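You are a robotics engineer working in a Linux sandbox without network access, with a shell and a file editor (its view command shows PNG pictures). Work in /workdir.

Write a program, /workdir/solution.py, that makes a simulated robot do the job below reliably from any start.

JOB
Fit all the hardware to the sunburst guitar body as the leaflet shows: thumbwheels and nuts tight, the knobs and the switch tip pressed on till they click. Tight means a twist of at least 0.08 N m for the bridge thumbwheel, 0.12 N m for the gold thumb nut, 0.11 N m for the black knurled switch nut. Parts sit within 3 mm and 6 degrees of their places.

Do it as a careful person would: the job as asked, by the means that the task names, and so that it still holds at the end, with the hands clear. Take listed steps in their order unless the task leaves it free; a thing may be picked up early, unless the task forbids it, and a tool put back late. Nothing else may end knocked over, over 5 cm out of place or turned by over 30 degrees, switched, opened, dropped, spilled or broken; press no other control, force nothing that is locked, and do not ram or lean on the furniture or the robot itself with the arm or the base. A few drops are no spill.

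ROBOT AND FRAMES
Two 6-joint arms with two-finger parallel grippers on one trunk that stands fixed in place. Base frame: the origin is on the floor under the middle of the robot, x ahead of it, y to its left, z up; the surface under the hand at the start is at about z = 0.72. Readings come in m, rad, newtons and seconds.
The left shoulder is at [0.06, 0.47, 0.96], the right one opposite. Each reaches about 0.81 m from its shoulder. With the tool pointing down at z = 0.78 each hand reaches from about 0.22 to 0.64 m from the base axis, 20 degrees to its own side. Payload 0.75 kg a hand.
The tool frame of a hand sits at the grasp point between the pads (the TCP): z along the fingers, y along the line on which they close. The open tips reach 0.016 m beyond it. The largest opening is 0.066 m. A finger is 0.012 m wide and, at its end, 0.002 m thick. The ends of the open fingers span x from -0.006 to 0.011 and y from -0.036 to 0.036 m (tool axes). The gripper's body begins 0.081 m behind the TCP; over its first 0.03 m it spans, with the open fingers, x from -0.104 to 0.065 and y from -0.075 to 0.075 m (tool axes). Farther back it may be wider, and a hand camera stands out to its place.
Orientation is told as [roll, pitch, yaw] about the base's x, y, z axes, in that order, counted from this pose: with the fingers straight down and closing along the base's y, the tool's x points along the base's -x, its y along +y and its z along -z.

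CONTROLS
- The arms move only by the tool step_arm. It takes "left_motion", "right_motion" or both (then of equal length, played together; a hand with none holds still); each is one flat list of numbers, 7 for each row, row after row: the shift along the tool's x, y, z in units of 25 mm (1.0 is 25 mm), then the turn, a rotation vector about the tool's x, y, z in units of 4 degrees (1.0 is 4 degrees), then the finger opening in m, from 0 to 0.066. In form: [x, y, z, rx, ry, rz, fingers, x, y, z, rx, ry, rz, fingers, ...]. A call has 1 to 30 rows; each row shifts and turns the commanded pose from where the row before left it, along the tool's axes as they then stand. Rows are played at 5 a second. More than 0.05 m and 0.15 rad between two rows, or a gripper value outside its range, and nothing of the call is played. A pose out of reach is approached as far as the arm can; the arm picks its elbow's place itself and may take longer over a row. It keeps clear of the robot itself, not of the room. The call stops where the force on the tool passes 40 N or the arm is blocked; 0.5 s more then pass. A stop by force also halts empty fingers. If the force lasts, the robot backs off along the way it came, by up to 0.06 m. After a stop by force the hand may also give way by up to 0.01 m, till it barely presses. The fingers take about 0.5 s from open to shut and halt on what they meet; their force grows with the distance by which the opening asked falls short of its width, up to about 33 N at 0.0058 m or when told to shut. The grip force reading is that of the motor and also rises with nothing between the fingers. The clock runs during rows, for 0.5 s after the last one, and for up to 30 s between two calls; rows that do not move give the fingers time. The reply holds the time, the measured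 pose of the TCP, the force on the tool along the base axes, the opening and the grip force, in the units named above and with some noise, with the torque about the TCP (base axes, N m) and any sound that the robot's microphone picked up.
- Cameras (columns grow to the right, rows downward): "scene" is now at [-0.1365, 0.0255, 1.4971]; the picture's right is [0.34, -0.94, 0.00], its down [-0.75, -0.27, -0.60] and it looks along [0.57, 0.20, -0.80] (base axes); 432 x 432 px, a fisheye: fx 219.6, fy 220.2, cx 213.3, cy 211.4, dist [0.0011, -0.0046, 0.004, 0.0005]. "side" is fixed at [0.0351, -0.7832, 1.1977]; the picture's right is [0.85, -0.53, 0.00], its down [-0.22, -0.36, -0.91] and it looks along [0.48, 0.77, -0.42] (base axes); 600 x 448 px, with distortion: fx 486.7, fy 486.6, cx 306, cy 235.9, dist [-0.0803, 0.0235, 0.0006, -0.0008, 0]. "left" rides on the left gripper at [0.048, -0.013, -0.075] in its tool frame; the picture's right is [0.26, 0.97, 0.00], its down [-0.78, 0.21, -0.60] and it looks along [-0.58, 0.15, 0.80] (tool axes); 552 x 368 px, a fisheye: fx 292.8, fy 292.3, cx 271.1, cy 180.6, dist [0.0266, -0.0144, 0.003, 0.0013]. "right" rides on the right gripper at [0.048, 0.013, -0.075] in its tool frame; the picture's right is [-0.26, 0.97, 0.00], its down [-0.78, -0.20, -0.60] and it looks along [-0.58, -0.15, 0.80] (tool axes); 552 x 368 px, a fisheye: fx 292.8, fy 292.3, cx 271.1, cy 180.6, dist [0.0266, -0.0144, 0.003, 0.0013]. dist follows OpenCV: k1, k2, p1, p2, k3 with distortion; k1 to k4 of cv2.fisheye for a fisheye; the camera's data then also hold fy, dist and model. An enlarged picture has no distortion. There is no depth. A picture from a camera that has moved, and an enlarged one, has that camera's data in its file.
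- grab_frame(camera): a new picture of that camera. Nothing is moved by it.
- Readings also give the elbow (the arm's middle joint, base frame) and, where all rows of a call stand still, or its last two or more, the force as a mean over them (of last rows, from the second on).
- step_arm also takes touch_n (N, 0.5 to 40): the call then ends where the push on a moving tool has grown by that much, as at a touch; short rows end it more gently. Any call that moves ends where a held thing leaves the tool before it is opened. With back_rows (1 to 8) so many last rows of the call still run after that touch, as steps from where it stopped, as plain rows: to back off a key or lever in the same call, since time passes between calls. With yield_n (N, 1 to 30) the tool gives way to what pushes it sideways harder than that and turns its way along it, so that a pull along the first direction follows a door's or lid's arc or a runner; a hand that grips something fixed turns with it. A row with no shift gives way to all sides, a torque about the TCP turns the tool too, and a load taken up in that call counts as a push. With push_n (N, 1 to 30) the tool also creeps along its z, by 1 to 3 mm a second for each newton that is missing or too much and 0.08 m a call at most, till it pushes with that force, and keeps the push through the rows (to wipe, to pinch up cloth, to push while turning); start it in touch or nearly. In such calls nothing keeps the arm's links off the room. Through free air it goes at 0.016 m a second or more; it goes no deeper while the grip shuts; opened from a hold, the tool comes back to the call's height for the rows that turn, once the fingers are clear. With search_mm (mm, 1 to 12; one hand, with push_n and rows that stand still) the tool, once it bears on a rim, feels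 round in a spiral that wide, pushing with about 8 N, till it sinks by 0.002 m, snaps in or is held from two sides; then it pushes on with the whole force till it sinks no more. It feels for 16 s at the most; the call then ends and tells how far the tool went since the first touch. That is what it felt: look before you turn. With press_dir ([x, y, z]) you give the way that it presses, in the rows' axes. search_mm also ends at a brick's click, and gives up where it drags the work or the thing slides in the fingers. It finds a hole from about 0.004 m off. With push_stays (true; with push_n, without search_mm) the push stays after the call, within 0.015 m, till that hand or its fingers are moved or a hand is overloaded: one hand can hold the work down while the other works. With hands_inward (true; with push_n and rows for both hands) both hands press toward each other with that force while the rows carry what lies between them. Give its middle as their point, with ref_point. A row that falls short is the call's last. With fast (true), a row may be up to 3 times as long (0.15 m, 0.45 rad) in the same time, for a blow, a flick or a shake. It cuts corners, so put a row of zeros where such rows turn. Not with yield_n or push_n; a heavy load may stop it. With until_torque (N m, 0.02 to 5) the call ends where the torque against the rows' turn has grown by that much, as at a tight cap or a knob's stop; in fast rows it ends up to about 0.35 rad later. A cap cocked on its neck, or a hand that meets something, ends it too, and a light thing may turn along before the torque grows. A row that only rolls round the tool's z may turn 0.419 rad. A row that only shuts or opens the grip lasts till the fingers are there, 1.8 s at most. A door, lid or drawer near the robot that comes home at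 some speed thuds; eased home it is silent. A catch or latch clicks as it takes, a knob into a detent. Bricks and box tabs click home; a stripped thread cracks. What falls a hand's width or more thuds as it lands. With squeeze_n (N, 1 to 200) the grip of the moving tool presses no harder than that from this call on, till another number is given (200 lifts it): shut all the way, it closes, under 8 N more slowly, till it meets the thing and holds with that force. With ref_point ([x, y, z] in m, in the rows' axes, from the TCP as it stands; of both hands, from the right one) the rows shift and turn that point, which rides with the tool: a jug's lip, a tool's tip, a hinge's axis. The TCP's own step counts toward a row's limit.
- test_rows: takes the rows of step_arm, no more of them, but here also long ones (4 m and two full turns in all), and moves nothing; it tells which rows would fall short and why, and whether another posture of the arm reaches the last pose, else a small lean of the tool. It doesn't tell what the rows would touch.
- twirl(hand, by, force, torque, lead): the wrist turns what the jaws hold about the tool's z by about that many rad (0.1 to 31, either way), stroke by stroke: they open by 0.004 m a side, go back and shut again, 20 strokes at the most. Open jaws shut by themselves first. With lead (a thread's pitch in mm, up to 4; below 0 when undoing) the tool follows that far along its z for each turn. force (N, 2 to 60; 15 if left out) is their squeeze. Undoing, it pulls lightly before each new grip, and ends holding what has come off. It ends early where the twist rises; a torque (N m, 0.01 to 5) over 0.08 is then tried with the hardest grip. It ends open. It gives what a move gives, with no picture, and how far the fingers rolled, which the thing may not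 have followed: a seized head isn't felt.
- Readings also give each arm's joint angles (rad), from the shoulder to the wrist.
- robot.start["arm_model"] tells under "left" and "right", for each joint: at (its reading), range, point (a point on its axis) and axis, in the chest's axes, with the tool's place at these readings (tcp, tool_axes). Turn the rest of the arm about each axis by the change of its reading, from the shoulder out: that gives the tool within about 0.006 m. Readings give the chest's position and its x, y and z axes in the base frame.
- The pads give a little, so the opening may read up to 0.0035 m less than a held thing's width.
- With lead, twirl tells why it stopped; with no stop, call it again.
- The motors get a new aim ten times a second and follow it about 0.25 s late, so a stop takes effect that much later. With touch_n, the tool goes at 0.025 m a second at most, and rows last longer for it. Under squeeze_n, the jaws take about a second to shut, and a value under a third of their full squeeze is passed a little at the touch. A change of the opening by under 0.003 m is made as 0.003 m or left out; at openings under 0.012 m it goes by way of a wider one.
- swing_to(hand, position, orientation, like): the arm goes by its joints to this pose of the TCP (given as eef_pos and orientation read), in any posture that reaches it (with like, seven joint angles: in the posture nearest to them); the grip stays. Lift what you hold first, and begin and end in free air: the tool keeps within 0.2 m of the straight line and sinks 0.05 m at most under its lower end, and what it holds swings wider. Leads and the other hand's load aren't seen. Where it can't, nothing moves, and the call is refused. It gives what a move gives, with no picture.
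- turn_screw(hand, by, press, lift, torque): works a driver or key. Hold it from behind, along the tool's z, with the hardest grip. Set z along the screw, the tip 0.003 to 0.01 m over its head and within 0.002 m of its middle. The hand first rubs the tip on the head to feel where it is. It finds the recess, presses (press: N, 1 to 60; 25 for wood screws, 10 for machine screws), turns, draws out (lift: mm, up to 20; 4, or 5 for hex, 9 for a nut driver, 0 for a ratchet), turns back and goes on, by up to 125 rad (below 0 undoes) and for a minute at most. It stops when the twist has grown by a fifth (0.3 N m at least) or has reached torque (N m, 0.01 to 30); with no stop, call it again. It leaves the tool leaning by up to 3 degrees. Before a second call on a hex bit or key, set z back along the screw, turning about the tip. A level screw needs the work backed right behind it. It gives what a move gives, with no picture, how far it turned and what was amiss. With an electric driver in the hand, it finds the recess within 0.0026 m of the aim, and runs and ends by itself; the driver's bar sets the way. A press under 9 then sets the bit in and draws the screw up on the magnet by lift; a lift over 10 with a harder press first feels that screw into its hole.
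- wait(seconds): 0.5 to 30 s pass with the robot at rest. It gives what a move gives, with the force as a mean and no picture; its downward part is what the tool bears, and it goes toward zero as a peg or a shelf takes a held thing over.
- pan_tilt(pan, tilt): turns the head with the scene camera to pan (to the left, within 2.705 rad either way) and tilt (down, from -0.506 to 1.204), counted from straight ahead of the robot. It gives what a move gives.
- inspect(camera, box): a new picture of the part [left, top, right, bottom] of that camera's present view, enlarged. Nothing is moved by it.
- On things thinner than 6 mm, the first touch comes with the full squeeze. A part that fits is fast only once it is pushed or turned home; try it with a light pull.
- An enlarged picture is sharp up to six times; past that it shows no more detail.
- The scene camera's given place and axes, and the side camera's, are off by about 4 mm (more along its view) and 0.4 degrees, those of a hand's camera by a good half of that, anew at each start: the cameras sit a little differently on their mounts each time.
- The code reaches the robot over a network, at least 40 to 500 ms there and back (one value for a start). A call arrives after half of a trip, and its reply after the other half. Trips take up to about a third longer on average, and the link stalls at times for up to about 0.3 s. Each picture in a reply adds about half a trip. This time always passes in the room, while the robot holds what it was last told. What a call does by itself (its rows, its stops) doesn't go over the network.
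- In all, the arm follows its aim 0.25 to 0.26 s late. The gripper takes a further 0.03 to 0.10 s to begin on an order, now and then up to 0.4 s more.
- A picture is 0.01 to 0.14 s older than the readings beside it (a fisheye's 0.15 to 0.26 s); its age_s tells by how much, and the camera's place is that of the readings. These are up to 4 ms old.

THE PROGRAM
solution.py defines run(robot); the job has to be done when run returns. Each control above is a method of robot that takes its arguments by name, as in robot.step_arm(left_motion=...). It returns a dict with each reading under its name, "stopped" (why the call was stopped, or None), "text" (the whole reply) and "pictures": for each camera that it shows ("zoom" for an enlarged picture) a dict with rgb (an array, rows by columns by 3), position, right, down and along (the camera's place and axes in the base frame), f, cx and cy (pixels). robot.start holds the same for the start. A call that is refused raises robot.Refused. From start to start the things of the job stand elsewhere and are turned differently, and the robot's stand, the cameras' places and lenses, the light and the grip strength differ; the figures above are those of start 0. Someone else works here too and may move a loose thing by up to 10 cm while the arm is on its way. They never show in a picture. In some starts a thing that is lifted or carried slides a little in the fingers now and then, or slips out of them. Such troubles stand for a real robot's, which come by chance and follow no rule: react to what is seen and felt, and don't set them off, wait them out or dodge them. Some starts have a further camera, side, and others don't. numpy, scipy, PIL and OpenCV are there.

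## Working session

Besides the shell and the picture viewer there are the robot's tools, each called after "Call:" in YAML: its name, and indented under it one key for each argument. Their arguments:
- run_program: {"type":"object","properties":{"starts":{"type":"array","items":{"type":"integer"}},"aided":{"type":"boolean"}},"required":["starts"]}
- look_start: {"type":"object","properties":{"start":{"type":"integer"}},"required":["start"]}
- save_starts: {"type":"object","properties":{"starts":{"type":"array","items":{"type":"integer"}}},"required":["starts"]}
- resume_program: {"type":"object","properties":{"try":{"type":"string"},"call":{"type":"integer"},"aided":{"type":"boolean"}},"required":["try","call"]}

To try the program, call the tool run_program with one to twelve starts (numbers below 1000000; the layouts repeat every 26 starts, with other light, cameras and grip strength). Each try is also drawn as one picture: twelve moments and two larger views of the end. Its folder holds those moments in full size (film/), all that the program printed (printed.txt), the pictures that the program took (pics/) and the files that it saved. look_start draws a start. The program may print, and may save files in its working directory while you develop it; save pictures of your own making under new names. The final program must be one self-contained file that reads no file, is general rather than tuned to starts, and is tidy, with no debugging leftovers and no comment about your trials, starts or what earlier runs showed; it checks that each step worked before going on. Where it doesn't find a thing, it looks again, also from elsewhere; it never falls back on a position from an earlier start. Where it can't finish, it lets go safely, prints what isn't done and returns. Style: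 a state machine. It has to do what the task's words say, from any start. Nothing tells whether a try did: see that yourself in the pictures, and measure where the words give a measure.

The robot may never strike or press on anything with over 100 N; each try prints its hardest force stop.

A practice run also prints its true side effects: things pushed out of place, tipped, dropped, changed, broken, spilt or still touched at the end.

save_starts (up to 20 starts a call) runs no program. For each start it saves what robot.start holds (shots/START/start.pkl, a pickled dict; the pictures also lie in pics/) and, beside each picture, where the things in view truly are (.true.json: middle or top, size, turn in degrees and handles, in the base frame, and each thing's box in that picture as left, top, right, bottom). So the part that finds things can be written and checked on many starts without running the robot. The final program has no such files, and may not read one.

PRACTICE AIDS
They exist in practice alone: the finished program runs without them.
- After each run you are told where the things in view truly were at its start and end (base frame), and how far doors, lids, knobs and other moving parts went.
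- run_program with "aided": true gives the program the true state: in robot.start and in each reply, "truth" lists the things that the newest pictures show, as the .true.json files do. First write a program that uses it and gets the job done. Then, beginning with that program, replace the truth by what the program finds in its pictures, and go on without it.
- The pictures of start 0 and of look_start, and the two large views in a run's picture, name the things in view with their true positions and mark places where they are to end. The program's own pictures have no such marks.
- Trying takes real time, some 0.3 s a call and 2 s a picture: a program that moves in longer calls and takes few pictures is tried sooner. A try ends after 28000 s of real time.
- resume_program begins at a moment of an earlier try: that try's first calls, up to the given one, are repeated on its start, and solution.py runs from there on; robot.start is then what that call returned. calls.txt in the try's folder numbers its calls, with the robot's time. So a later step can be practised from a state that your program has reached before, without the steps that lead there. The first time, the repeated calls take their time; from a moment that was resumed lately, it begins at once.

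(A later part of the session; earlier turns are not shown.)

```bash
cd /workdir; cat src/j_plan.py
```

```text
# ---------------------------------------------------------------- planning grasps

REACH, HOVER, STOP_COST, BLOCKED = 0.598, 0.03, 3.0, 20.0
JOINT_MARGINS = np.array([0.1, 0.025, 0.05, 0.1, 0.1, 0.1])
TILTS = np.array([0, 8, 15, 22, 28, 34, 40, 46, 52, -10, -20, -28, -35]) * DEG
SIDE_TILTS = np.r_[48, 55, 61, 75:150:7.5, -45:-150:-7.5] * DEG
SKEWS = (0, -16, 16, -30, 30)
HAND_BODY = Shape()
HAND_BODY.solid(box_core(86, 75, (-18, 0)), 0, -125, -76)
HAND_CORNERS = np.array([(x, y, z) for x in np.linspace(-104, 68, 5) for y in (-75, 0, 75) for z in (-76, -125)]) * MM
HAND_OUTLINE = np.array([(x, side * y, z) for side in (-1, 1) for x, y, z in (
    (-60, 76, -76), (66, 76, -76), (-114, 72, -115), (40, 72, -115), (-55, 0, -190), (55, 0, -190),
    (-39, 39, -190), (39, 39, -190), (0, 55, -190), (3, 36, 16))]) * MM


@functools.lru_cache(maxsize=80)
def finger_points(gap):
    """Points on the fingers, their tips a gap (mm) apart."""
    sections, points = np.array(FINGER)[::-1], []
    for z in (16, 13, 10, 6, 1, -5, -13, -24, -33, -42, -60):
        low, high, inner, outer = (np.interp(z, sections[:, 0], column) for column in sections[:, 1:].T)
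        for y in (inner, outer) if z < 16 else (outer,):
            points += [(x, side * (y + gap / 2), z) for side in (-1, 1)
                       for x in np.linspace(low, high, 4 if z > 0 else 6)]
    return np.array(points) * MM


class Grasp:
    """A way to hold a part: the tool's pose in the part's frame, the width between the fingers, a handicap.

    Only an exact grasp serves to fit the part. One that squares may be made askew: the fingers turn the part.
    """

    def __init__(self, tool, width, handicap=0.0, exact=True, squares=False):
        self.tool, self.width, self.handicap, self.exact, self.squares = tool, width, handicap, exact, squares


def skewed_width(kind, skew):
    return kind.grip_width / np.cos(skew) + 12 * MM * abs(np.tan(skew))


@functools.lru_cache(maxsize=None)
def grasps_of(kind):
    """Grasps from above; for a long part also off its middle, for one that can lie also by its side or its ends."""
    grasps, width = [], kind.grip_width
    for tilt in TILTS:
        x, beyond = 3.2 + 5 * np.clip(tilt / (38 * DEG), -1, 1), max(0, tilt / DEG - 38) / 10
        corner = max((8.2 - x) * math.sin(tilt), (x + 1.8) * math.sin(-tilt))
        tool = hand_pose((beyond * MM, 0, kind.grip_low + corner * MM), 0, tilt) @ shift(-x * MM, 0, -16 * MM)
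        grasps.append(Grasp(tool, width, exact=tilt > -15 * DEG or not kind.slender, squares=not kind.round))
        for along in () if kind.round else (-12, 12, -23):
            grasps.append(Grasp(shift(along * MM) @ tool, width, abs(along) / 12, abs(along) < 15))
        for side in (-1, 1) if kind.name == "pickup ring" and tilt > 10 * DEG else ():
            grasps.append(Grasp(pose(rot_z(side * math.pi / 2), (40.1 * MM, 0, 0)) @ tool, 8.4 * MM, 2, False))
    for tilt in SIDE_TILTS if len(kind.leans) > 1 else ():
        depth = min(kind.half[0] - 1.5 * MM, 5.5 * MM) - 5 * MM * abs(math.cos(tilt))
        exact = abs(tilt) < 70 * DEG and not kind.slender
        height = kind.grip_low + 5 * MM * abs(math.sin(tilt)) if abs(tilt) < 70 * DEG else min(kind.height / 2, 8.5 * MM)
        tool = hand_pose((depth * np.sign(tilt), 0, height), 0, tilt) @ shift(-3.2 * MM, 0, -16 * MM)
        grasps.append(Grasp(tool, width, 0.3, exact))
    for side in (-1, 1) if len(kind.leans) > 1 else ():
        tool = hand_pose((min(kind.half[0] - 1.5 * MM, 5.5 * MM), 0, kind.height / 2), 0, math.pi / 2)
        grasps.append(Grasp(tool @ pose(rot_z(side * math.pi / 2)) @ shift(-3.2 * MM, 0, -16 * MM), kind.height, 2, False))
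    return grasps


def pushers_of(kind):
    """Ways of resting the fingertips, a little apart and leaning sideways, astride the top of a part."""
    return [Grasp(hand_pose((-2.4 * MM * math.sin(tilt), 0, kind.height - (5 - 3.9 * math.cos(tilt)) * MM), 0, tilt)
                  @ pose(rot_z(side * math.pi / 2)) @ shift(-3.2 * MM, 0, -16 * MM), 0.0)
            for tilt in TILTS[:8] for side in (-1, 1)]


def spins(kind, T, picking):
    """The poses of a part that look alike or, if picking, lie askew to those; their slopes and their skews."""
    if not kind.round:
        turns, skews = np.array([(turn, skew * DEG) for turn in (0, math.pi) for skew in SKEWS if picking or not skew]).T
        return np.array([T @ pose(rot_z(turn)) for turn in turns + skews]), 0 * skews, skews
    level = math.atan2(T[2, 1], T[2, 0])
    poses = np.array([T @ pose(rot_z(level + turn * DEG)) for turn in range(0, 360, 15)])
    poses = poses[abs(poses[:, 2, 1]) < 0.28]
    return poses, abs(poses[:, 2, 1]), np.zeros(len(poses))


def posture_costs(arm, T):
    """How awkward poses of the tool are for an arm; infinite where they are out of its reach."""
    chain, joints = arm.chain, arm.joints_for(T)
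    stretch = np.maximum(chain.stretch(T), chain.stretch(raised(T, HOVER)))
    spare = (np.minimum(joints - chain.range[:, 0], chain.range[:, 1] - joints) / JOINT_MARGINS).min(-1)
    tilt = np.arccos(np.clip(-T[..., 2, 2], -1, 1)) / DEG
    unsteady = 0.25 / (1 - (np.minimum(stretch, REACH) / (chain.upper + chain.fore)) ** 2)
    cost = (tilt / 25) ** 2 + 0.1 * joints[..., 5] ** 2 + np.maximum(0, unsteady - 1.25) + np.maximum(0, 3 - spare)
    return np.where((0.2 < stretch) & (stretch < REACH) & (spare > 1) & (joints[..., 4] > 0.3) & (tilt < 64), cost, np.inf)


def meets_robot(arm, T):
    """Whether the robot would refuse a pose of the tool as too near its own body."""
    read = arm.chain.forward(arm.joints_for(T))
    points = carry(read, HAND_OUTLINE)
    return read[0, 3] - arm.chain.hand * read[0, 2] < 0.205 or ((points[:, 0] < 0.18) & (points[:, 2] < 0.88)).any()


class Room:
    """What a hand has to keep clear of near a point."""

    def __init__(self, world, point, but=None):
        self.world, self.things, rim = world, Solids(), np.pad(BODY_OUTLINE * MM, ((0, 0), (0, 1)))
        points = [carry(world.body(), np.vstack([world.fittings.edges[::12, :3], rim]))]
        if np.linalg.norm(point - world.body()[:3, 3]) < 0.3:
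            self.things.add(world.fittings.solids, world.body())
        for part in world.parts:
            T = world.pose_of(part)
            if part is not but:
                points.append(carry(T, part.kind.skin[::12]))
                if np.linalg.norm(T[:3, 3] - point) < 0.07 + part.kind.radius:
                    self.things.add([part.kind.hull], T)
        self.points = np.vstack(points)
        self.bulk = Solids().add(HAND_BODY.solids, np.eye(4))

    def cost(self, arm, T, gap):
        """Nothing where the hand has plenty of room, much where it touches a thing, infinite where it cannot be.

        A pose like one in which something went wrong costs more, so that the next try is made in another way.
        """
        fingers, corners = carry(T, finger_points(round(gap / MM))), carry(T, HAND_CORNERS)
        points = np.vstack([fingers, corners])
        heights = points[:, 2] - self.world.support(points, 1)
        brushes = heights.min() < 0.2 * MM
        x, _, z = carry(inv(self.world.board()), points).T
        if (brushes and (points[:, 2] - self.world.support(points, -2)).min() < -1.5 * MM
                or (x - 0.4 * z).max() > LEAFLET_FOOT or T[0, 3] < 0.42 and meets_robot(arm, T)):
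            return math.inf
        bulk = min(heights[len(fingers):].min(), self.bulk.distance(carry(inv(T), self.points)).min()) / MM
        room = self.things.distance(fingers).min() / MM
        snags = sum(math.exp(-np.square(apart(T, snag) / np.repeat((0.04, 0.45), 3)).sum()) for snag in self.world.snags)
        cramped = (max(0, 5 - room) ** 2 + max(0, 12 - bulk)) / 8 + min(2.5 * snags, 8)
        return cramped + BLOCKED * ((room < 0.3) + 0.5 * brushes + 2 * (bulk < 0))


class Hold:
    """An arm's grasp on a part in one pose: its cost, the fingers' opening, their skew, and the ends of a stroke."""

    def __init__(self, cost=math.inf, arm=None, grasp=None, pose=None, gap=None, skew=0.0, bearings=None):
        self.cost, self.arm, self.grasp, self.pose = cost, arm, grasp, pose
        self.gap, self.skew, self.bearings = gap, skew, bearings


class Stop:
    """A pose in which a part lies or is to lie, in the frame of the board or the body."""

    def __init__(self, world, part, parent, local, step=None):
        self.world, self.kind, self.parent, self.local, self.step = world, part.kind, parent, local, step
        self.room, self.to_go = Room(world, self.pose()[:3, 3], part), 0.0 if step else math.inf

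    def pose(self):
        return self.world.frame(self.parent) @ self.local

    def holds(self, arm, grasps, picking=False):
        """The best hold on the part here for each grasp, with its pose in the same frame as this stop's."""
        poses, slopes, skews = spins(self.kind, self.pose(), picking)
        costs = posture_costs(arm, poses @ np.array([grasp.tool for grasp in grasps])[:, None])
        holds = []
        for grasp, row in zip(grasps, (2 if self.step else 1) * costs + 8 * slopes + 6 * abs(skews)):
            row[(skews != 0) & (not grasp.squares)] = math.inf
            if self.step and not grasp.exact or row.min() == math.inf:
                holds.append(Hold())
            elif self.step and self.step.pitch:
                holds.append(self.stroke(arm, grasp))
            else:
                holds.append(self.hold(arm, grasp, poses, skews, row))
        return holds

    def hold(self, arm, grasp, poses, skews, costs):
        best = Hold()
        for i in np.argsort(costs):
            width = skewed_width(self.kind, skews[i]) if skews[i] else grasp.width
            for rank, spare in enumerate((6,) if self.step else (12, 7)):
                gap = min(width + spare * MM, OPEN)
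                if costs[i] + 0.8 * rank < best.cost - 0.05 and gap > width + 5 * MM:
                    cost = costs[i] + 0.8 * rank + self.room.cost(arm, poses[i] @ grasp.tool, gap)
                    if cost < best.cost:
                        best = Hold(cost, arm, grasp, inv(self.world.frame(self.parent)) @ poses[i], gap, skews[i])
        return best

    def stroke(self, arm, grasp):
        """The hold at the start of the best stroke by which a grasp can tighten the part: long, but not awkward."""
        bearings, gap = np.arange(360, -360, -6) * DEG, grasp.width + 8 * MM
        tools = self.world.body() @ np.array([pose(rot_z(bearing), self.local[:3, 3]) for bearing in bearings[:60]]) @ grasp.tool
        costs = np.tile([cost + (self.room.cost(arm, T, gap) if cost < math.inf else 0)
                         for T, cost in zip(tools, posture_costs(arm, tools))], 2)
        best, run = [], []
        for i, cost in enumerate(costs):
            run = run + [i] if cost < BLOCKED else []
            best = max(best, run, key=len)
        if len(best) < 5:
            return Hold()
        price = lambda run: 0.9 * costs[run].mean() + 0.6 * costs[run].max() + 0.3 * self.step.turns * 60 / (len(run) - 1)
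        best = min((best[trim:len(best) - trim] for trim in range(max(0, len(best) - 48) // 2, (len(best) - 3) // 2)), key=price)
        first, last = bearings[best[0]], bearings[best[-1]]
        return Hold(price(best), arm, grasp, pose(rot_z(first), self.local[:3, 3]), gap, 0.0, (first, last))


def free_places(world, part, parent, points, poses, count):
    """Stops for a part at the first few points, well apart, where one of its poses finds level and empty ground."""
    kind, frame, stops, used = part.kind, world.frame(parent), [], []
    taken = Solids().add(world.fittings.solids, world.body())
    for other in world.parts:
        if other is not part:
            taken.add([other.kind.hull], world.pose_of(other))
    hole = carry(world.body(), np.r_[JACK_HOLE, 0] * MM)
    footprint = outline(box_core(*(kind.half - kind.half[1]) / MM), kind.radius / MM if kind.round else kind.half[1] / MM, 6)
    footprint = np.c_[np.vstack([footprint[:, :2], (0, 0)]), np.ones(len(footprint) + 1)] * MM
    for point in points:
        if len(used) < count and all(np.linalg.norm(point - other) > 0.03 for other in used):
            before = len(stops)
            for turn, leaning in poses:
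                spots = carry(frame @ pose(rot_z(turn), point), footprint)
                middle = spots[-1] + (spots - spots[-1]) * (1.0 if kind.round else 0.7)
                level = min(world.support(middle + step).min() for step in ball(np.zeros(3), 8 * MM)) > frame[2, 3] - MM
                if level and taken.distance(spots).min() > 13 * MM and np.linalg.norm(spots - hole, axis=1).min() > 15 * MM:
                    stops.append(Stop(world, part, parent, resting(kind, point, turn, leaning)))
            used += [point] * (len(stops) > before)
    return stops


class Route:
    """The ways of bringing a part to its place: straight, or by setting it down for another hand or grasp."""

    def __init__(self, world, arms, part, step):
        self.world, self.arms, self.part, self.grasps = world, arms, part, grasps_of(part.kind)
        self.goal = Stop(world, part, "body", step.place(step.release), step)
        self.stops, self.table = [self.goal], {}

    def costs(self, arm, stop, picking=False):
        """For each grasp, the cost of setting the part down at a stop, or of picking it up there."""
        key = arm, stop, picking and not self.part.kind.round
        if key not in self.table:
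            self.table[key] = np.array([hold.cost for hold in stop.holds(arm, self.grasps, picking)])
        return self.table[key]

    def onward(self, arm, but=None):
        """For each grasp, the cost from holding the part in it to having it fitted."""
        costs = [self.costs(arm, stop) + stop.to_go for stop in self.stops if stop is not but]
        return np.min(costs, 0) + [grasp.handicap for grasp in self.grasps]

    def add_stops(self):
        """Adds places on the body that both arms reach, and places on the board in front of the nearer arm."""
        world, kind, T = self.world, self.part.kind, self.world.pose_of(self.part)
        away = lambda parent, grid, arm: np.linalg.norm((carry(world.frame(parent), grid) - arm.chain.shoulder)[:, :2], axis=1)
        upright = [(turn * DEG, 0.0) for turn in ((0,) if kind.round else (0, 20, -20, 40, -40, 65, -65, 90))]
        grid = np.mgrid[-150:151:10, -200:201:10, 0:1].reshape(3, -1).T * MM
        grid = grid[depth_in_body(grid[:, :2] / MM) > 22]
        grid = grid[np.argsort(np.max([away("body", grid, arm) for arm in self.arms], 0))]
        self.stops += free_places(world, self.part, "body", grid, upright, 4)
        arm = min(self.arms, key=lambda arm: abs(arm.chain.shoulder[1] - T[1, 3]))
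        grid = np.mgrid[-150:151:12, 270:431:12, 0:1].reshape(3, -1).T * (MM, math.copysign(MM, arm.chain.shoulder[1]), 0)
        grid = grid[np.argsort(abs(away("board", grid, arm) - 0.4) + 0.5 * abs(abs(grid[:, 1]) - 0.35))]
        lying = [(turn * DEG, kind.leans[1]) for turn in range(0, 360, 60) if lean(T) > 0.8 and len(kind.leans) > 1]
        self.stops += free_places(world, self.part, "board", grid, upright + lying, 2)
        for stop in self.stops[1:] * 3:
            stop.to_go = STOP_COST + min((self.onward(arm, stop) + self.costs(arm, stop, True)).min() for arm in self.arms)

    def first_hold(self):
        """The hold by which to pick the part up, or None."""
        start = Stop(self.world, self.part, self.part.parent, self.part.local)
        holds = [hold for arm in self.arms for hold in start.holds(arm, self.grasps, True)]
        total = lambda: np.concatenate([self.onward(arm) for arm in self.arms]) + [hold.cost for hold in holds]
        if total().min() > STOP_COST + 2 and len(self.stops) == 1:
            self.add_stops()
        self.cost = total().min()  #D
        return holds[total().argmin()] if total().min() < math.inf else None

    def next_stop(self, arm, grasp, set_down=False):
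        """Where an arm that has the part in a grasp should take it, and the hold there; None if there is nowhere."""
        if len(self.stops) == 1 and (set_down or self.goal.holds(arm, [grasp])[0].cost > BLOCKED):
            self.add_stops()
        ways = [(stop, stop.holds(arm, [grasp])[0]) for stop in self.stops[set_down:]]
        ways = [(stop, hold) for stop, hold in ways if hold.cost < math.inf]
        return min(ways, key=lambda way: way[1].cost + min(way[0].to_go, 1e3), default=None)
```

```bash
cd /workdir; cat src/k_handle.py
```

```text
# ---------------------------------------------------------------- handling

CLEARANCE = 0.042
HELD = (spread(0.08, 0.15), spread(np.array([1.5, 0.4, 1.5]), np.array([1.5, 5, 1.5])),
        spread(np.array([4, 0.6, 4]), np.array([3, 14, 3])))
SEATED = (spread(0.1, 0.1), spread(np.array([0.7, 0.7, 3]), 2), spread(4, 8))


def travel(arm, goal, opening=None):
    """Goes to a pose by way of a height at which the hand and its load clear everything."""
    world, here = arm.world, arm.tool()
    way = apart(here, goal)
    if np.linalg.norm(way[:2]) > 0.02 or np.linalg.norm(way[3:]) > 0.25:
        points = np.vstack([finger_points(60), HAND_CORNERS] + [
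            carry(part.local, part.kind.corners) for part in world.parts if part.parent == arm.side])
        up, over = (raised(T, max(0.0, world.body()[2, 3] + CLEARANCE - carry(T, points)[:, 2].min())) for T in (here, goal))
        path = arm.line(up) if up[2, 3] > here[2, 3] + 2 * MM else []
        arm.play(path + arm.sweep(raised(over, 8 * MM), up), opening)
    arm.go(goal, 0.02, opening=opening, rest=1)


def rise(arm):
    arm.go(raised(arm.tool(), HOVER), 0.012, rest=1)


def look(arm, points=None, jumps=()):
    """Takes a picture, enlarged round the points if there are any, and updates the world from it."""
    world = arm.world
    box = None if points is None else zoom_box(world, arm.side, arm.tool() @ world.lens(arm.side), points, 110, 1.25)
    return world.take_in(arm.picture(box), jumps)


def around(world, part, *points):
    """The corners of a part, and some room round further points."""
    return np.vstack([carry(world.pose_of(part), part.kind.corners)] + [ball(point, 0.02) for point in points])


def vantage(arm, point, distance, bearing):
    """A pose from which a hand's camera sees a point between the fingers: steeply, and about along a bearing."""
    lens = arm.world.mount[arm.side][:3, 3]
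    back = shift(*-(lens + distance * unit(np.array([-0.36, -lens[1] / 0.091, 1]))))
    turns, tilts = np.mgrid[-180:180:15, -17:44:12].reshape(2, -1)
    poses = np.array([hand_pose(point, bearing + turn * DEG, tilt * DEG) for turn, tilt in zip(turns, tilts)]) @ back
    costs = 0.3 * posture_costs(arm, poses) + ((tilts + 17) / 20) ** 2 + (turns / 70) ** 2
    room = Room(arm.world, point)
    return next((poses[i] for i in np.argsort(costs) if costs[i] + room.cost(arm, poses[i], OPEN) < BLOCKED), None)


def take_tile(arm, T, point):
    """Goes to a pose and takes an enlarged picture round a point, to search for parts in."""
    world = arm.world
    travel(arm, T, OPEN)
    look(arm)
    view = arm.picture(zoom_box(world, arm.side, arm.tool() @ world.lens(arm.side), [point], 240))
    trace("TAG", view.number, "tile", point * 1e3)  #D
    world.take_in(view)
    return Tile(world, view)


def aligned(kind, T, like):
    """The pose T of a part, spun about its axis as near to another pose as its symmetry allows."""
    turn = heading(inv(T) @ like)
    return T @ pose(rot_z(turn if kind.round else math.pi * round(turn / math.pi)))


def see_lying(arm, part, least):
    """Looks closely at a loose part; tells whether a match of at least some quality lies about where it did."""
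    world, T = arm.world, arm.world.pose_of(part)
    level = abs(part.kind.leans - lean(T)).min() < 5 * DEG
    jumps = [at_rest(T, sideways, turn) + spread(0.3, 0.2 if level else 3) for sideways, turn in ((0.1, 0.1), (3, 5), (9, 18))]
    seen = look(arm, around(world, part, carry(T, part.kind.middle)), jumps)
    trace("LYING", part.kind.name, part.parent, seen, part.quality, apart(T, world.pose_of(part)) * 1e3)  #D
    return seen and part.quality > least


def see_held(arm, part, *points):
    if not look(arm, around(arm.world, part, *points), HELD):
        raise Mishap("the part is not seen in the fingers")
    note_status(arm.world, part)  #D


def close_in(arm, part, goal):
    """Lowers the open fingers round a part, to the pose that goal() gives, looking on the way."""
    for height, slack in ((9, 2.0), (0, 1.4), (0, 1.4), (0, 1.4)):
        arm.settle(raised(goal(), height * MM), slack * MM)
        look(arm, around(arm.world, part), SEATED[:2])
        trace("grasp miss", apart(goal(), arm.tool())[:3] * 1e3)  #D
        if arm.misses(goal()) < 1.8 * MM:
            return
    if arm.misses(goal()) > 3 * MM:
        raise Mishap("the fingers do not get round the part")


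def take_hold(arm, part, grasp, skew):
    """Shuts the fingers on a part, which squares it to their faces, and follows it in the hand from then on."""
    world, kind, tool = arm.world, part.kind, pose(rot_z(skew)) @ grasp.tool
    if kind.height < 3 * MM:
        arm.go(raised(arm.tool(), -2.5 * MM), 0.0015, rest=1, touching=True)
    miss = apart(np.eye(4), inv(arm.tool()) @ aligned(kind, world.pose_of(part), arm.tool() @ inv(tool)) @ tool)
    arm.close_on(skewed_width(kind, skew) if skew else grasp.width, min(grasp.width, kind.grip_width))
    skews = np.linspace(0, skew, 12)
    tool = pose(rot_z(np.interp(arm.gap + MM, skewed_width(kind, skews), skews))) @ grasp.tool
    part.parent, part.local = arm.side, nudge(miss * (1, 0, 1, 0, 1, 0)) @ inv(tool)
    world.track(part, spread(np.array([0.8, 0.5, 0.8]), np.array([1.5, 2.5, 8 if skew else 1.5])))


def set_down(arm, part, parent, hold):
    """Sets a held part down in the pose of a hold, and lets go."""
    world = arm.world

    def goal(height):
        T = world.frame(parent) @ hold.pose @ inv(part.local)
        tips = carry(T, finger_points(round(hold.gap / MM)))
        return raised(T, max(height, (world.support(tips) - tips[:, 2]).max()))

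    travel(arm, goal(HOVER))
    look(arm)
    arm.go(goal(7 * MM), 0.01, rest=1)
    look(arm, None, HELD)
    arm.go(goal(0.0), 0.004, rest=1, touching=True)
    part.parent, part.local, world.tracked = parent, hold.pose, None
    arm.let_go(hold.gap)
    rise(arm)


def wiggle(arm, start, radius, depth):
    """Joint angles that circle ever wider round a pose of the tool, come back to the middle and sink."""
    shares = np.linspace(0, 1, 12)[1:]
    radii = radius * np.minimum(1, 0.35 + 1.7 * shares)
    circle = [shift(r * math.cos(14.3 * s), r * math.sin(14.3 * s), -MM * s) for r, s in zip(radii, shares)]
    return [arm.joints_for(T @ start) for T in circle + [shift(z=-z) for z in np.linspace(MM, depth, 3)]]


def tap(arm, step, goal, attempt):
    """Lowers a held part a little way onto its seat; goal(z) is the tool's pose for the part at a height."""
    arm.go(goal(step.entry + 2.5 * MM), 0.003, rest=1)
    if step.shallow:
        arm.go(goal(step.release - MM), 0.0015, rest=1, touching=True)
    elif step.snug:
        shove = [arm.pushing(goal(step.entry - 0.5 * i * MM), 1.5 * i) for i in (1, 2, 3)]
        arm.play(arm.line(goal(step.entry), 0.0015) + shove, rest=2, touching=True)
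    elif attempt % 2:
        touch = goal(step.entry - 1.5 * MM)
        arm.play(arm.line(touch, 0.0015) + wiggle(arm, touch, 1.6 * MM, 2.5 * MM), rest=1, touching=True)
    else:
        arm.go(goal(step.entry - (3 + 0.1 * attempt) * MM), 0.0015, rest=1, touching=True)


def insert(arm, part, step, turn):
    """Feeds a held part onto its seat, by taps that are each checked, and slides it down as far as it goes freely.

    A snug part would topple if it were let go there, so it is pressed home at once.
    """
    world, axis = arm.world, part.local[:3, 2]
    goal = lambda z: world.body() @ step.place(z, turn) @ inv(part.local)

    def see():
        """The part's height, and how far it is off its seat."""
        look(arm)
        see_held(arm, part, step.seat(world))
        if axis @ part.local[:3, 2] < math.cos(8 * DEG):
            raise Mishap("the part has turned in the fingers")
        T = inv(world.body()) @ world.pose_of(part)
        return T[2, 3], step.offset(T)

    def approach():
        see()
        arm.settle(goal(step.entry + 19 * MM), 2.5 * MM)
        arm.go(goal(step.entry + 6 * MM), 0.008, rest=1)
        see()

    aside = world.body()[:3, 1] * -math.copysign(step.aside, goal(0)[:3, 0] @ world.body()[:3, 1])
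    travel(arm, shift(*aside) @ goal(step.entry + 20 * MM))
    approach()
    for attempt in range(12):
        aim = shift(*rot_z(2.4 * attempt)[0] * (attempt > 3) * MM)
        tap(arm, step, lambda z: aim @ goal(z), attempt)
        z, offset = see()
        if step.takes(z, offset, attempt):
            if not step.snug:
                break
            arm.press(9)
            if not arm.clicked and step.final + MM < see()[0] < step.release - 0.5 * MM:
                press(arm, step)
        if arm.clicked:
            return
        if arm.adrift or z < step.entry - 5 * MM:
            rise(arm)
            approach()
    else:
        raise Mishap("the part does not find its seat")
    for depth in ((step.entry + step.release) / 2 - 2 * MM, step.release - 0.5 * MM, step.release - 2 * MM):
        if z > step.release + MM and not step.shallow:
            arm.go(goal(depth), 0.003, rest=1, touching=True)
            z, offset = see()
    if offset > 2.8 * MM and not arm.clicked:
        raise Mishap("the part has gone down beside its seat")


def press(arm, step):
    """Pushes a part down ever harder, until it clicks or the fingers slide past it."""
    lowest = arm.tool()[2, 3] - (step.release - step.final) - 3 * MM
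    for force in (14, 18) if step.snug else (14, 18, 23, 28):
        if not arm.clicked and arm.tool()[2, 3] > lowest:
            arm.press(force)


class Thread:
    """How far a nut has been screwed down: the turns made, the last heights seen, and the signs that it is tight."""

    def __init__(self, step):
        self.step, self.turns, self.strain, self.sightings = step, 0.0, 0.0, [(step.release, 0.0)] * 2

    def counted(self):
        return max(self.step.release - self.step.pitch * self.turns, self.step.final)

    def height(self, limit=0.7 * MM):
        """The height by the count of turns, corrected within a limit by what was seen."""
        return max(self.counted() + np.clip(np.median(self.sightings, 0)[1], -limit, limit), self.step.final)

    def spun_to(self, z):
        """Takes note of a nut that has spun far down by itself."""
        if z < self.counted() - 3 * MM:
            self.turns = (self.step.release - z - MM) / self.step.pitch

    def sighted(self, z):
        self.sightings = self.sightings[-2:] + [(z, z - self.counted())]

    def stroked(self, angle, end):
        """Counts a stroke that ended "stiff", "free", or with the nut "lost" from the fingers.

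        Past the end of the thread, the fingers slip round a tight nut or work their way off it.
        """
        self.turns += angle / (2 * math.pi)
        if end == "stiff":
            self.strain += 1 if self.turns > self.step.turns - 1 else 0.3
        elif self.turns > self.step.turns + 0.2:
            self.strain += 0.5 if end == "lost" else 0.2 * (self.strain >= 1)

    def caught(self):
        return self.strain >= 1 or np.median(self.sightings, 0)[0] < self.step.release - 0.7 * MM

    def tight(self):
        return self.strain >= 3 or self.caught() and self.turns > 2 * self.step.turns + 3

    def idles(self):
        return not self.caught() and self.turns > self.step.turns + 2


def arc(arm, step, tool, bearings, heights, pace=8 * DEG):
    """Joint angles that take a grasp round a seat's axis, between two bearings and two heights."""
    rows = max(1, math.ceil(abs(bearings[1] - bearings[0]) / pace))
    return [arm.joints_for(arm.world.body() @ step.place(z, bearing) @ tool)
            for bearing, z in np.linspace(*np.array([bearings, heights]).T, rows + 1)[1:]]


def stroke(arm, thread, tool, bearings):
    """Turns the gripped nut from one bearing to the other, or until it goes stiff; gives the bearing reached."""
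    step, middle, end = thread.step, sum(bearings) / 2, "lost"
    z = thread.height() - (0.3 if thread.caught() else 1.5) * MM
    lower = max(z + step.pitch * (bearings[1] - bearings[0]) / (2 * math.pi), step.final - MM)
    try:
        stiff = arm.play(arc(arm, step, tool, bearings, (z, lower)), touching=True, until_torque=step.twist)
        end = "stiff" if stiff else "free"
    finally:
        reached = middle + wrap(heading(inv(arm.world.body()) @ arm.tool() @ inv(tool)) - middle)
        thread.stroked(bearings[0] - reached, end)
        trace("STROKE", (bearings[0] - reached) / DEG, "of", (bearings[0] - bearings[1]) / DEG, end, "turns %.2f" % thread.turns, "strain", thread.strain, "z %.2f" % (thread.height() / MM), "seen", np.array(thread.sightings)[:, 0] / MM)  #D
    return reached


def see_seated(arm, part, step, jumps):
    """Looks at the body, then closely at a part on its seat; tells whether the part is seen."""
    look(arm)
    arm.world.track(part, spread(np.array([0.12, 0.12, 1.5]), 0.7))
    return look(arm, around(arm.world, part, step.seat(arm.world)), jumps)


def screw_down(arm, part, thread, hold):
    """Turns a gripped nut, by strokes that get shorter toward the end, until it is tight or proves to idle."""
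    world, step, tool, (first, last) = arm.world, thread.step, hold.grasp.tool, hold.bearings
    upright, start, looked = bool(tool[2, 2] < -0.98), first, (thread.turns, first)

    def span():
        free = max((step.turns - 0.4 - thread.turns) * 360, 100 if upright else 55)
        return min(first - last, (40 if thread.strain >= 1 else free) * DEG)

    while True:
        reached = stroke(arm, thread, tool, (start, start - span()))
        arm.let_go(hold.gap)
        if thread.tight() or thread.idles():
            return
        start = (first + last + span()) / 2
        back = arc(arm, step, tool, (reached, start), (thread.height(),) * 2, (18 if upright else 8) * DEG)
        arm.play(back, rest=1, fast=upright)
        if thread.turns > looked[0] + 0.33 or abs(start - looked[1]) > 20 * DEG:
            part.local, looked = step.place(thread.height(math.inf)), (thread.turns, start)
            world.loosen("body", (0.3 * MM, 0.3 * MM, 0.1 * DEG))
            if see_seated(arm, part, step, SEATED[:1]) and part.quality > 0.45:
                thread.sighted(part.local[2, 3])
            trace("NUT", (part.local[:3, 3] - (*step.at, 0)) * 1e3, "q", part.quality)  #D
        arm.settle(world.body() @ step.place(thread.height(), start) @ tool, 1.6 * MM, 0.003)
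        arm.close_on(hold.grasp.width)
```

```bash
cd /workdir; cat src/l_job.py
```

```text
# ---------------------------------------------------------------- the job

class Step:
    """One part to fit. Its underside meets the seat at entry, slides to release, and is home at final (mm)."""

    def __init__(self, name, at, entry, release, final=None, pitch=0.0, twist=0.0, aside=0.0):
        self.kind, self.at, self.aside = KINDS[name], np.array(at) * MM, aside * MM
        self.pitch, self.twist = pitch * MM, twist
        self.entry, self.release, self.final = entry * MM, release * MM, (release if final is None else final) * MM
        self.clicks, self.snug, self.shallow = name.endswith(("knob", "tip")), name.endswith("tip"), entry - release < 2
        self.turns = (self.release - self.final) / self.pitch if pitch else 0

    def place(self, z, turn=0.0):
        return pose(rot_z(turn), (*self.at, z))

    def offset(self, T):
        return np.linalg.norm(T[:2, 3] - self.at)

    def seat(self, world):
        return carry(world.body(), np.r_[self.at, max(self.final, 0)])

    def takes(self, z, offset, attempt):
        """Whether a tap that left the part at this height and offset has got it onto its seat."""
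        if self.snug:
            return self.release - 3 * MM < z < self.entry - 0.3 * MM and offset < 1.7 * MM
        if self.shallow:
            return z < self.entry + MM and offset < 0.8 * MM + 0.05 * attempt * MM + np.clip(self.entry - z, 0, MM)
        return offset < 2 * MM and self.entry - z > 0.8 * MM + 1.2 * max(0, offset - 0.8 * MM)

    def seats(self, T):
        """Whether a part that was let go is on its seat: home or, if it has to be fastened, ready for that."""
        top = self.entry + (1.5 if self.shallow else -1.3) * MM if self.pitch or self.clicks else self.final + 2.5 * MM
        if self.kind.round:
            return T[2, 3] < top and self.offset(T) < 0.6 * self.kind.half[0] and lean(T) < 10 * DEG
        return T[2, 3] < top and self.offset(T) < 2.8 * MM and max(lean(T), abs(wrap(heading(T), math.pi))) < 5 * DEG


STEPS = (*(Step("thumbwheel", at, 21.1, 4.2, 1.8, pitch=0.75, twist=0.11) for at in POSTS),
         Step("tailpiece", (0, STUDS[0][1]), 22.1, 3.0, aside=28),
         Step("bridge", (0, POSTS[0][1]), 21.1, 8.0, aside=28),
         *(Step("thumb nut", at, 22.1, 21.3, 15.0, pitch=1.0, twist=0.13) for at in STUDS),
         *(Step(name, cavity[:2], 0, -CAVITY_DEPTH)
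           for name, cavity in zip(("black pickup", "copper coil", "cream pickup"), CAVITIES)),
         *(Step("pickup ring", cavity[:2], 12.7, 0) for cavity in (CAVITIES[0], CAVITIES[2])),
         Step("coil cover", (0, 0), 12.4, 0),
         *(Step(name, at, 13.2, 4.9, 2.4) for name, at in zip(("amber knob",) * 2 + ("black knob",) * 2, POTS)),
         Step("jack", JACK_HOLE, 0, -18),
         Step("washer", SWITCH, 9.1, 4.5, 0),
         Step("switch nut", SWITCH, 9.1, 7.4, 1.6, pitch=1.0, twist=0.12),
         Step("switch tip", SWITCH, 23.1, 20.5, 13.9))

State = enum.Enum("State", "SURVEY NEXT PLAN SEARCH PICK CARRY INSERT PRESS RELEASE CHECK REGRIP SCREW RECOVER GIVE_UP DONE")


class Job:
    """The state machine. Each state is the method of its name, which gives the state that follows."""

    TRIES = 20

    def __init__(self, robot):
        self.world = World(robot.start)
        self.arms = [Arm(robot, self.world, side) for side in SIDES]
        self.head, self.arm, self.steps = Head(robot, self.world), self.arms[0], list(STEPS)
        self.step = self.part = self.route = self.hold = self.thread = self.last_seen = None
        self.tries, self.doubts, self.felt = 0, 0, False
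        self.steps = dev_steps(self.steps)  #D

    def run(self):
        state = State.SURVEY
        while state is not State.DONE:
            self.tries += state in (State.PICK, State.SEARCH, State.REGRIP, State.RECOVER)
            if self.tries > self.TRIES + (3 * self.thread.turns if self.thread else 0):
                state = State.GIVE_UP
            note_state(self, state)  #D
            try:
                state = getattr(self, state.name.lower())()
            except (Mishap, ValueError, IndexError, cv2.error) as mishap:
                print("%s: %s" % (self.step.kind.name if self.step else "survey", mishap))
                note_mishap(self, state, mishap)  #D
                if state in (State.PICK, State.INSERT, State.REGRIP):
                    self.world.snags.append(self.arm.tool())
                state = State.DONE if state is State.GIVE_UP else State.RECOVER

    def use(self, arm):
        """Makes an arm the working one, after parking the other."""
        if arm is not self.arm:
            travel(self.arm, park_pose(self.arm))
        self.arm = arm
        return arm

    def tiles(self, spots, distance):
        """Pictures round points, each taken by the nearer arm and turned by an angle from its bearing."""
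        tiles = []
        for point, turn in spots:
            for arm in sorted(self.arms, key=lambda arm: np.linalg.norm(arm.chain.shoulder - point)):
                T = vantage(arm, point, distance, arm.bearing(point) + turn * DEG)
                if T is not None:
                    tiles.append(take_tile(self.use(arm), T, point))
                    break
        return tiles

    def scan(self, spots, distance, kinds):
        tiles = self.tiles(spots, distance)
        if tiles:
            take_stock(self.world, tiles, kinds)
            take_stock(self.world, tiles, doubtful(self.world), thorough=True)
        note_stock(self.world)  #D

    def examine(self, kind):
        """Looks closely, from two sides, at each find of a kind that is unsure or does not stand upright."""
        world = self.world
        for _ in range(3):
            unsure = [part for part in world.loose(kind) if not part.find.examined
                      and (part.find.quality < SURE or lean(part.local) > 10 * DEG)]
            if unsure:
                point = carry(world.pose_of(unsure[0]), kind.middle)
                self.scan([(point, -70), (point, 70)], 0.22, [kind])
                for part in world.loose(kind):
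                    part.find.examined |= np.linalg.norm(world.pose_of(part)[:3, 3] - point) < 0.04

    def survey(self):
        world = self.world
        for arm in self.arms:
            arm.play(arm.sweep(park_pose(arm)))
        world.take_in(self.head.turn_to(world.body()[:3, 3]))
        world.take_in(self.head.picture(carry(world.board(), np.c_[box_core(200, 250), np.zeros(4)] * MM)))
        for arm in self.arms:
            if not calibrate(self.use(arm)):
                raise Mishap("the %s hand does not see the body" % arm.side)
        rows = ((0.12, 0.34), (0.03, 0.38), (-0.06, 0.34), (-0.15, 0.38))
        spots = [(carry(world.board(), np.array([x, side * y, 0])), 0) for side in (-1, 1) for x, y in rows]
        self.last_seen = spots[1][0]
        self.scan(spots, 0.33, list(KINDS.values()))
        return State.NEXT

    def next(self):
        if not self.steps:
            self.park()
            print("All the hardware is fitted.")
            return State.DONE
        self.step, self.part, self.thread, self.tries = self.steps.pop(0), None, None, 0
        for arm in self.arms:
            arm.clicked = False
        self.world.snags = []
        self.world.loosen("body", (0.7 * MM, 0.7 * MM, 0.25 * DEG))
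        return State.PLAN

    def plan(self):
        if self.part not in self.world.parts:
            self.examine(self.step.kind)
        parts = [self.part] if self.part in self.world.parts else self.world.loose(self.step.kind)
        for self.part in sorted(parts, key=lambda part: (part.parent != "body", lean(part.local) > 10 * DEG)):
            self.route = Route(self.world, self.arms, self.part, self.step)
            self.hold = self.route.first_hold()
            note_plan(self)  #D
            if self.hold:
                return State.PICK
        return State.SEARCH

    def search(self):
        """Looks for the part where it was last seen, then ever farther from there, then from other sides."""
        world, kind, part = self.world, self.step.kind, self.part
        if part in world.parts:
            self.last_seen = carry(world.pose_of(part), kind.middle)
            world.parts.remove(part)
        self.part = world.tracked = None
        near = np.r_[self.last_seen[:2], world.support(self.last_seen[None])]
        batches = [[(near + (0.03, 0, 0), -50), (near - (0.03, 0, 0), 50)]]
        for turn, xs, ys in ((0, (0.11, -0.02, -0.15), np.arange(-2, 3) * 0.18), (80, (0.16, 0.04, -0.08, -0.2), np.arange(-3, 4) * 0.17)):
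            grid = carry(world.board(), np.array([(x, y, 0) for x in xs for y in ys]))
            grid[:, 2] = world.support(grid)
            grid = grid[np.argsort(np.linalg.norm(grid - near, axis=1))]
            batches += [[(point, turn) for point in sorted(grid[i:i + 4], key=lambda p: p[1])] for i in range(0, len(grid), 4)]
        for batch in batches:
            self.scan(batch, 0.31, [kind])
            self.examine(kind)
            if sum(other.kind is kind for other in world.parts) == COUNTS[kind.name]:
                return State.PLAN
        if part and part.parent == "body" and self.thread and self.step.offset(part.local) < 6 * MM:
            world.parts.append(part)
            self.part, self.doubts = part, 2
            return State.REGRIP
        return State.PLAN if world.loose(kind) else State.GIVE_UP

    def pick(self):
        world, part, hold = self.world, self.part, self.hold
        arm, planned = self.use(hold.arm), lambda: world.frame(part.parent) @ hold.pose
        found = lambda: aligned(part.kind, world.pose_of(part), planned()) @ pose(rot_z(hold.skew))
        self.last_seen, self.thread, self.doubts, self.felt = found()[:3, 3], Thread(self.step), 0, False
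        travel(arm, raised(planned() @ hold.grasp.tool, HOVER), hold.gap)
        look(arm)
        world.track(part, at_rest(world.pose_of(part), 2.5, 4))
        if not see_lying(arm, part, max(0.25, (0.46 if part.parent == "board" else 0.34) - 0.04 * self.tries)):
            return State.SEARCH
        moved = apart(planned(), found())
        if np.linalg.norm(moved[:3]) > 5 * MM or np.linalg.norm(moved[3:]) > 10 * DEG:
            return State.PLAN
        close_in(arm, part, lambda: found() @ hold.grasp.tool)
        take_hold(arm, part, hold.grasp, hold.skew)
        rise(arm)
        return State.CARRY

    def carry(self):
        arm, part, planned = self.arm, self.part, self.hold.grasp
        look(arm, around(self.world, part), HELD)
        trace("HELD", arm.gap * 1e3, apart(inv(planned.tool), part.local) * 1e3, part.quality)  #D
        way = (self.route.next_stop(arm, Grasp(inv(part.local), planned.width, exact=planned.exact))
               or self.route.next_stop(arm, planned))
        if way is None:
            return State.GIVE_UP
        stop, self.hold = way
        trace("WAY", "goal" if stop.step else stop.parent, self.hold.cost, stop.to_go, self.hold.pose[:3, 3] * 1e3)  #D
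        if stop is self.route.goal:
            return State.INSERT
        set_down(arm, part, stop.parent, self.hold)
        return State.PLAN

    def insert(self):
        arm, part, step = self.arm, self.part, self.step
        insert(arm, part, step, heading(self.hold.pose))
        tool = inv(part.local)
        self.world.track(part, spread(np.array([0.4, 0.4, 1.5]), 1), "body")
        if step.pitch:
            stroke(arm, self.thread, tool, self.hold.bearings)
        return State.PRESS if step.clicks else State.RELEASE

    def press(self):
        press(self.arm, self.step)
        return State.RELEASE

    def release(self):
        step, local = self.step, self.part.local
        self.arm.let_go(self.hold.gap)
        rise(self.arm)
        if self.fastened() or not (step.pitch or step.clicks) and local[2, 3] < step.release + 2 * MM:
            local[2, 3] = step.final
        return State.CHECK

    def fastened(self):
        return self.thread.tight() if self.step.pitch else self.step.clicks and self.arm.clicked

    def check(self):
        """Looks at the part on its seat, and decides whether it is home, needs more work, or has to be taken again."""
        part, step, caught = self.part, self.step, self.thread.caught()
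        if caught:
            part.local = step.place(self.thread.height(math.inf))
        seen = see_seated(self.arm, part, step, SEATED[:1] if caught else SEATED)
        if seen and part.local[2, 3] < step.final - 4 * MM and step.offset(part.local) < 8 * MM:
            seen, part.local = False, step.place(step.release, heading(part.local))
        note_check(self, seen)  #D
        if seen and step.pitch and part.quality > 0.6 and step.offset(part.local) < MM:
            self.thread.spun_to(part.local[2, 3])
        if not self.fastened():
            if self.doubts >= (4 if seen else 2) and not caught:
                return State.SEARCH
            if seen and not caught and (step.snug or not step.seats(part.local)):
                return State.PLAN
            if step.pitch or step.clicks or not (seen or self.felt):
                return State.REGRIP
        home = step.place(step.final, heading(part.local))
        if not part.kind.round:
            home[:2, 3] = part.local[:2, 3]
        self.world.count_as_fitted(part, home)
        print("Fitted: %s" % step.kind.name)
        return State.NEXT

    def regrip(self):
        """Goes back to the part on its seat: to press on its top, or to grip and turn it or feel that it is there."""
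        world, part, step = self.world, self.part, self.step
        height = lambda: self.thread.height() if step.pitch else part.local[2, 3]
        stop = Stop(world, part, "body", step.place(height()), step)
        on_top = step.clicks and not step.snug
        grasps = (pushers_of if on_top else grasps_of)(part.kind)
        holds = [hold for arm in self.arms for hold in stop.holds(arm, grasps)]
        hold = min(holds, key=lambda hold: hold.cost + (hold.grasp.handicap + 0.5 * (hold.arm is not self.arm) if hold.arm else 0))
        if hold.arm is None:
            return State.SEARCH
        arm, self.hold = self.use(hold.arm), hold
        note_plan(self)  #D
        goal = lambda: world.body() @ step.place(height(), heading(hold.pose)) @ hold.grasp.tool
        travel(arm, raised(goal(), HOVER), hold.gap)
        see_seated(arm, part, step, SEATED[:1])
        close_in(arm, part, lambda: raised(goal(), 4 * MM * on_top))
        self.doubts += 1
        if on_top:
            arm.go(raised(goal(), -2.5 * MM), 0.002, rest=1, touching=True)
            note_picture(arm, part)  #D
            return State.PRESS
        arm.close_on(hold.grasp.width)
        self.doubts, self.felt = 0, True
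        return State.SCREW if step.pitch else State.PRESS if step.clicks else State.RELEASE

    def screw(self):
        screw_down(self.arm, self.part, self.thread, self.hold)
        rise(self.arm)
        return State.CHECK if self.fastened() else State.PLAN

    def recover(self):
        """Gets clear after a mishap, and finds out where the part is."""
        world, arm, part, step = self.world, self.arm, self.part, self.step
        if step is None:
            return State.SURVEY
        held, self.felt = part in world.parts and part.parent == arm.side, False
        world.loosen("body", (2 * MM, 2 * MM, 0.7 * DEG))
        if held and arm.holds() and not (step.clicks and arm.clicked):
            rise(arm)
            look(arm)
            if look(arm, around(world, part), HELD):
                return State.CARRY
            self.put_aside()
            return State.SEARCH
        if held:
            world.track(part, spread(3, 8), "body")
        arm.let_go(max(arm.opening, arm.gap + 8 * MM, step.kind.grip_width + 6 * MM))
        rise(arm)
        if part not in world.parts or part.parent != "body" or step.offset(part.local) > (25 if held else 6) * MM:
            return State.SEARCH
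        if held:
            part.local, self.doubts = step.place(step.release, math.pi * round(heading(part.local) / math.pi)), 1
            T = vantage(arm, step.seat(world), 0.18, heading(arm.tool() @ pose(DOWN)))
            if T is not None:
                travel(arm, T, OPEN)
        return State.CHECK

    def put_aside(self):
        way = self.route.next_stop(self.arm, self.hold.grasp, True)
        if way:
            set_down(self.arm, self.part, way[0].parent, way[1])

    def park(self):
        for arm in self.arms:
            travel(arm, park_pose(arm))

    def give_up(self):
        print("Not done: " + ", ".join(step.kind.name for step in [self.step] + self.steps if step))
        if self.part and self.part.parent == self.arm.side:
            self.put_aside()
        self.arm.let_go(max(self.arm.opening, self.arm.gap + 6 * MM))
        rise(self.arm)
        if dev_go_on(self): return State.NEXT  #D
        self.park()
        return State.DONE


def run(robot):
    Job(robot).run()
```

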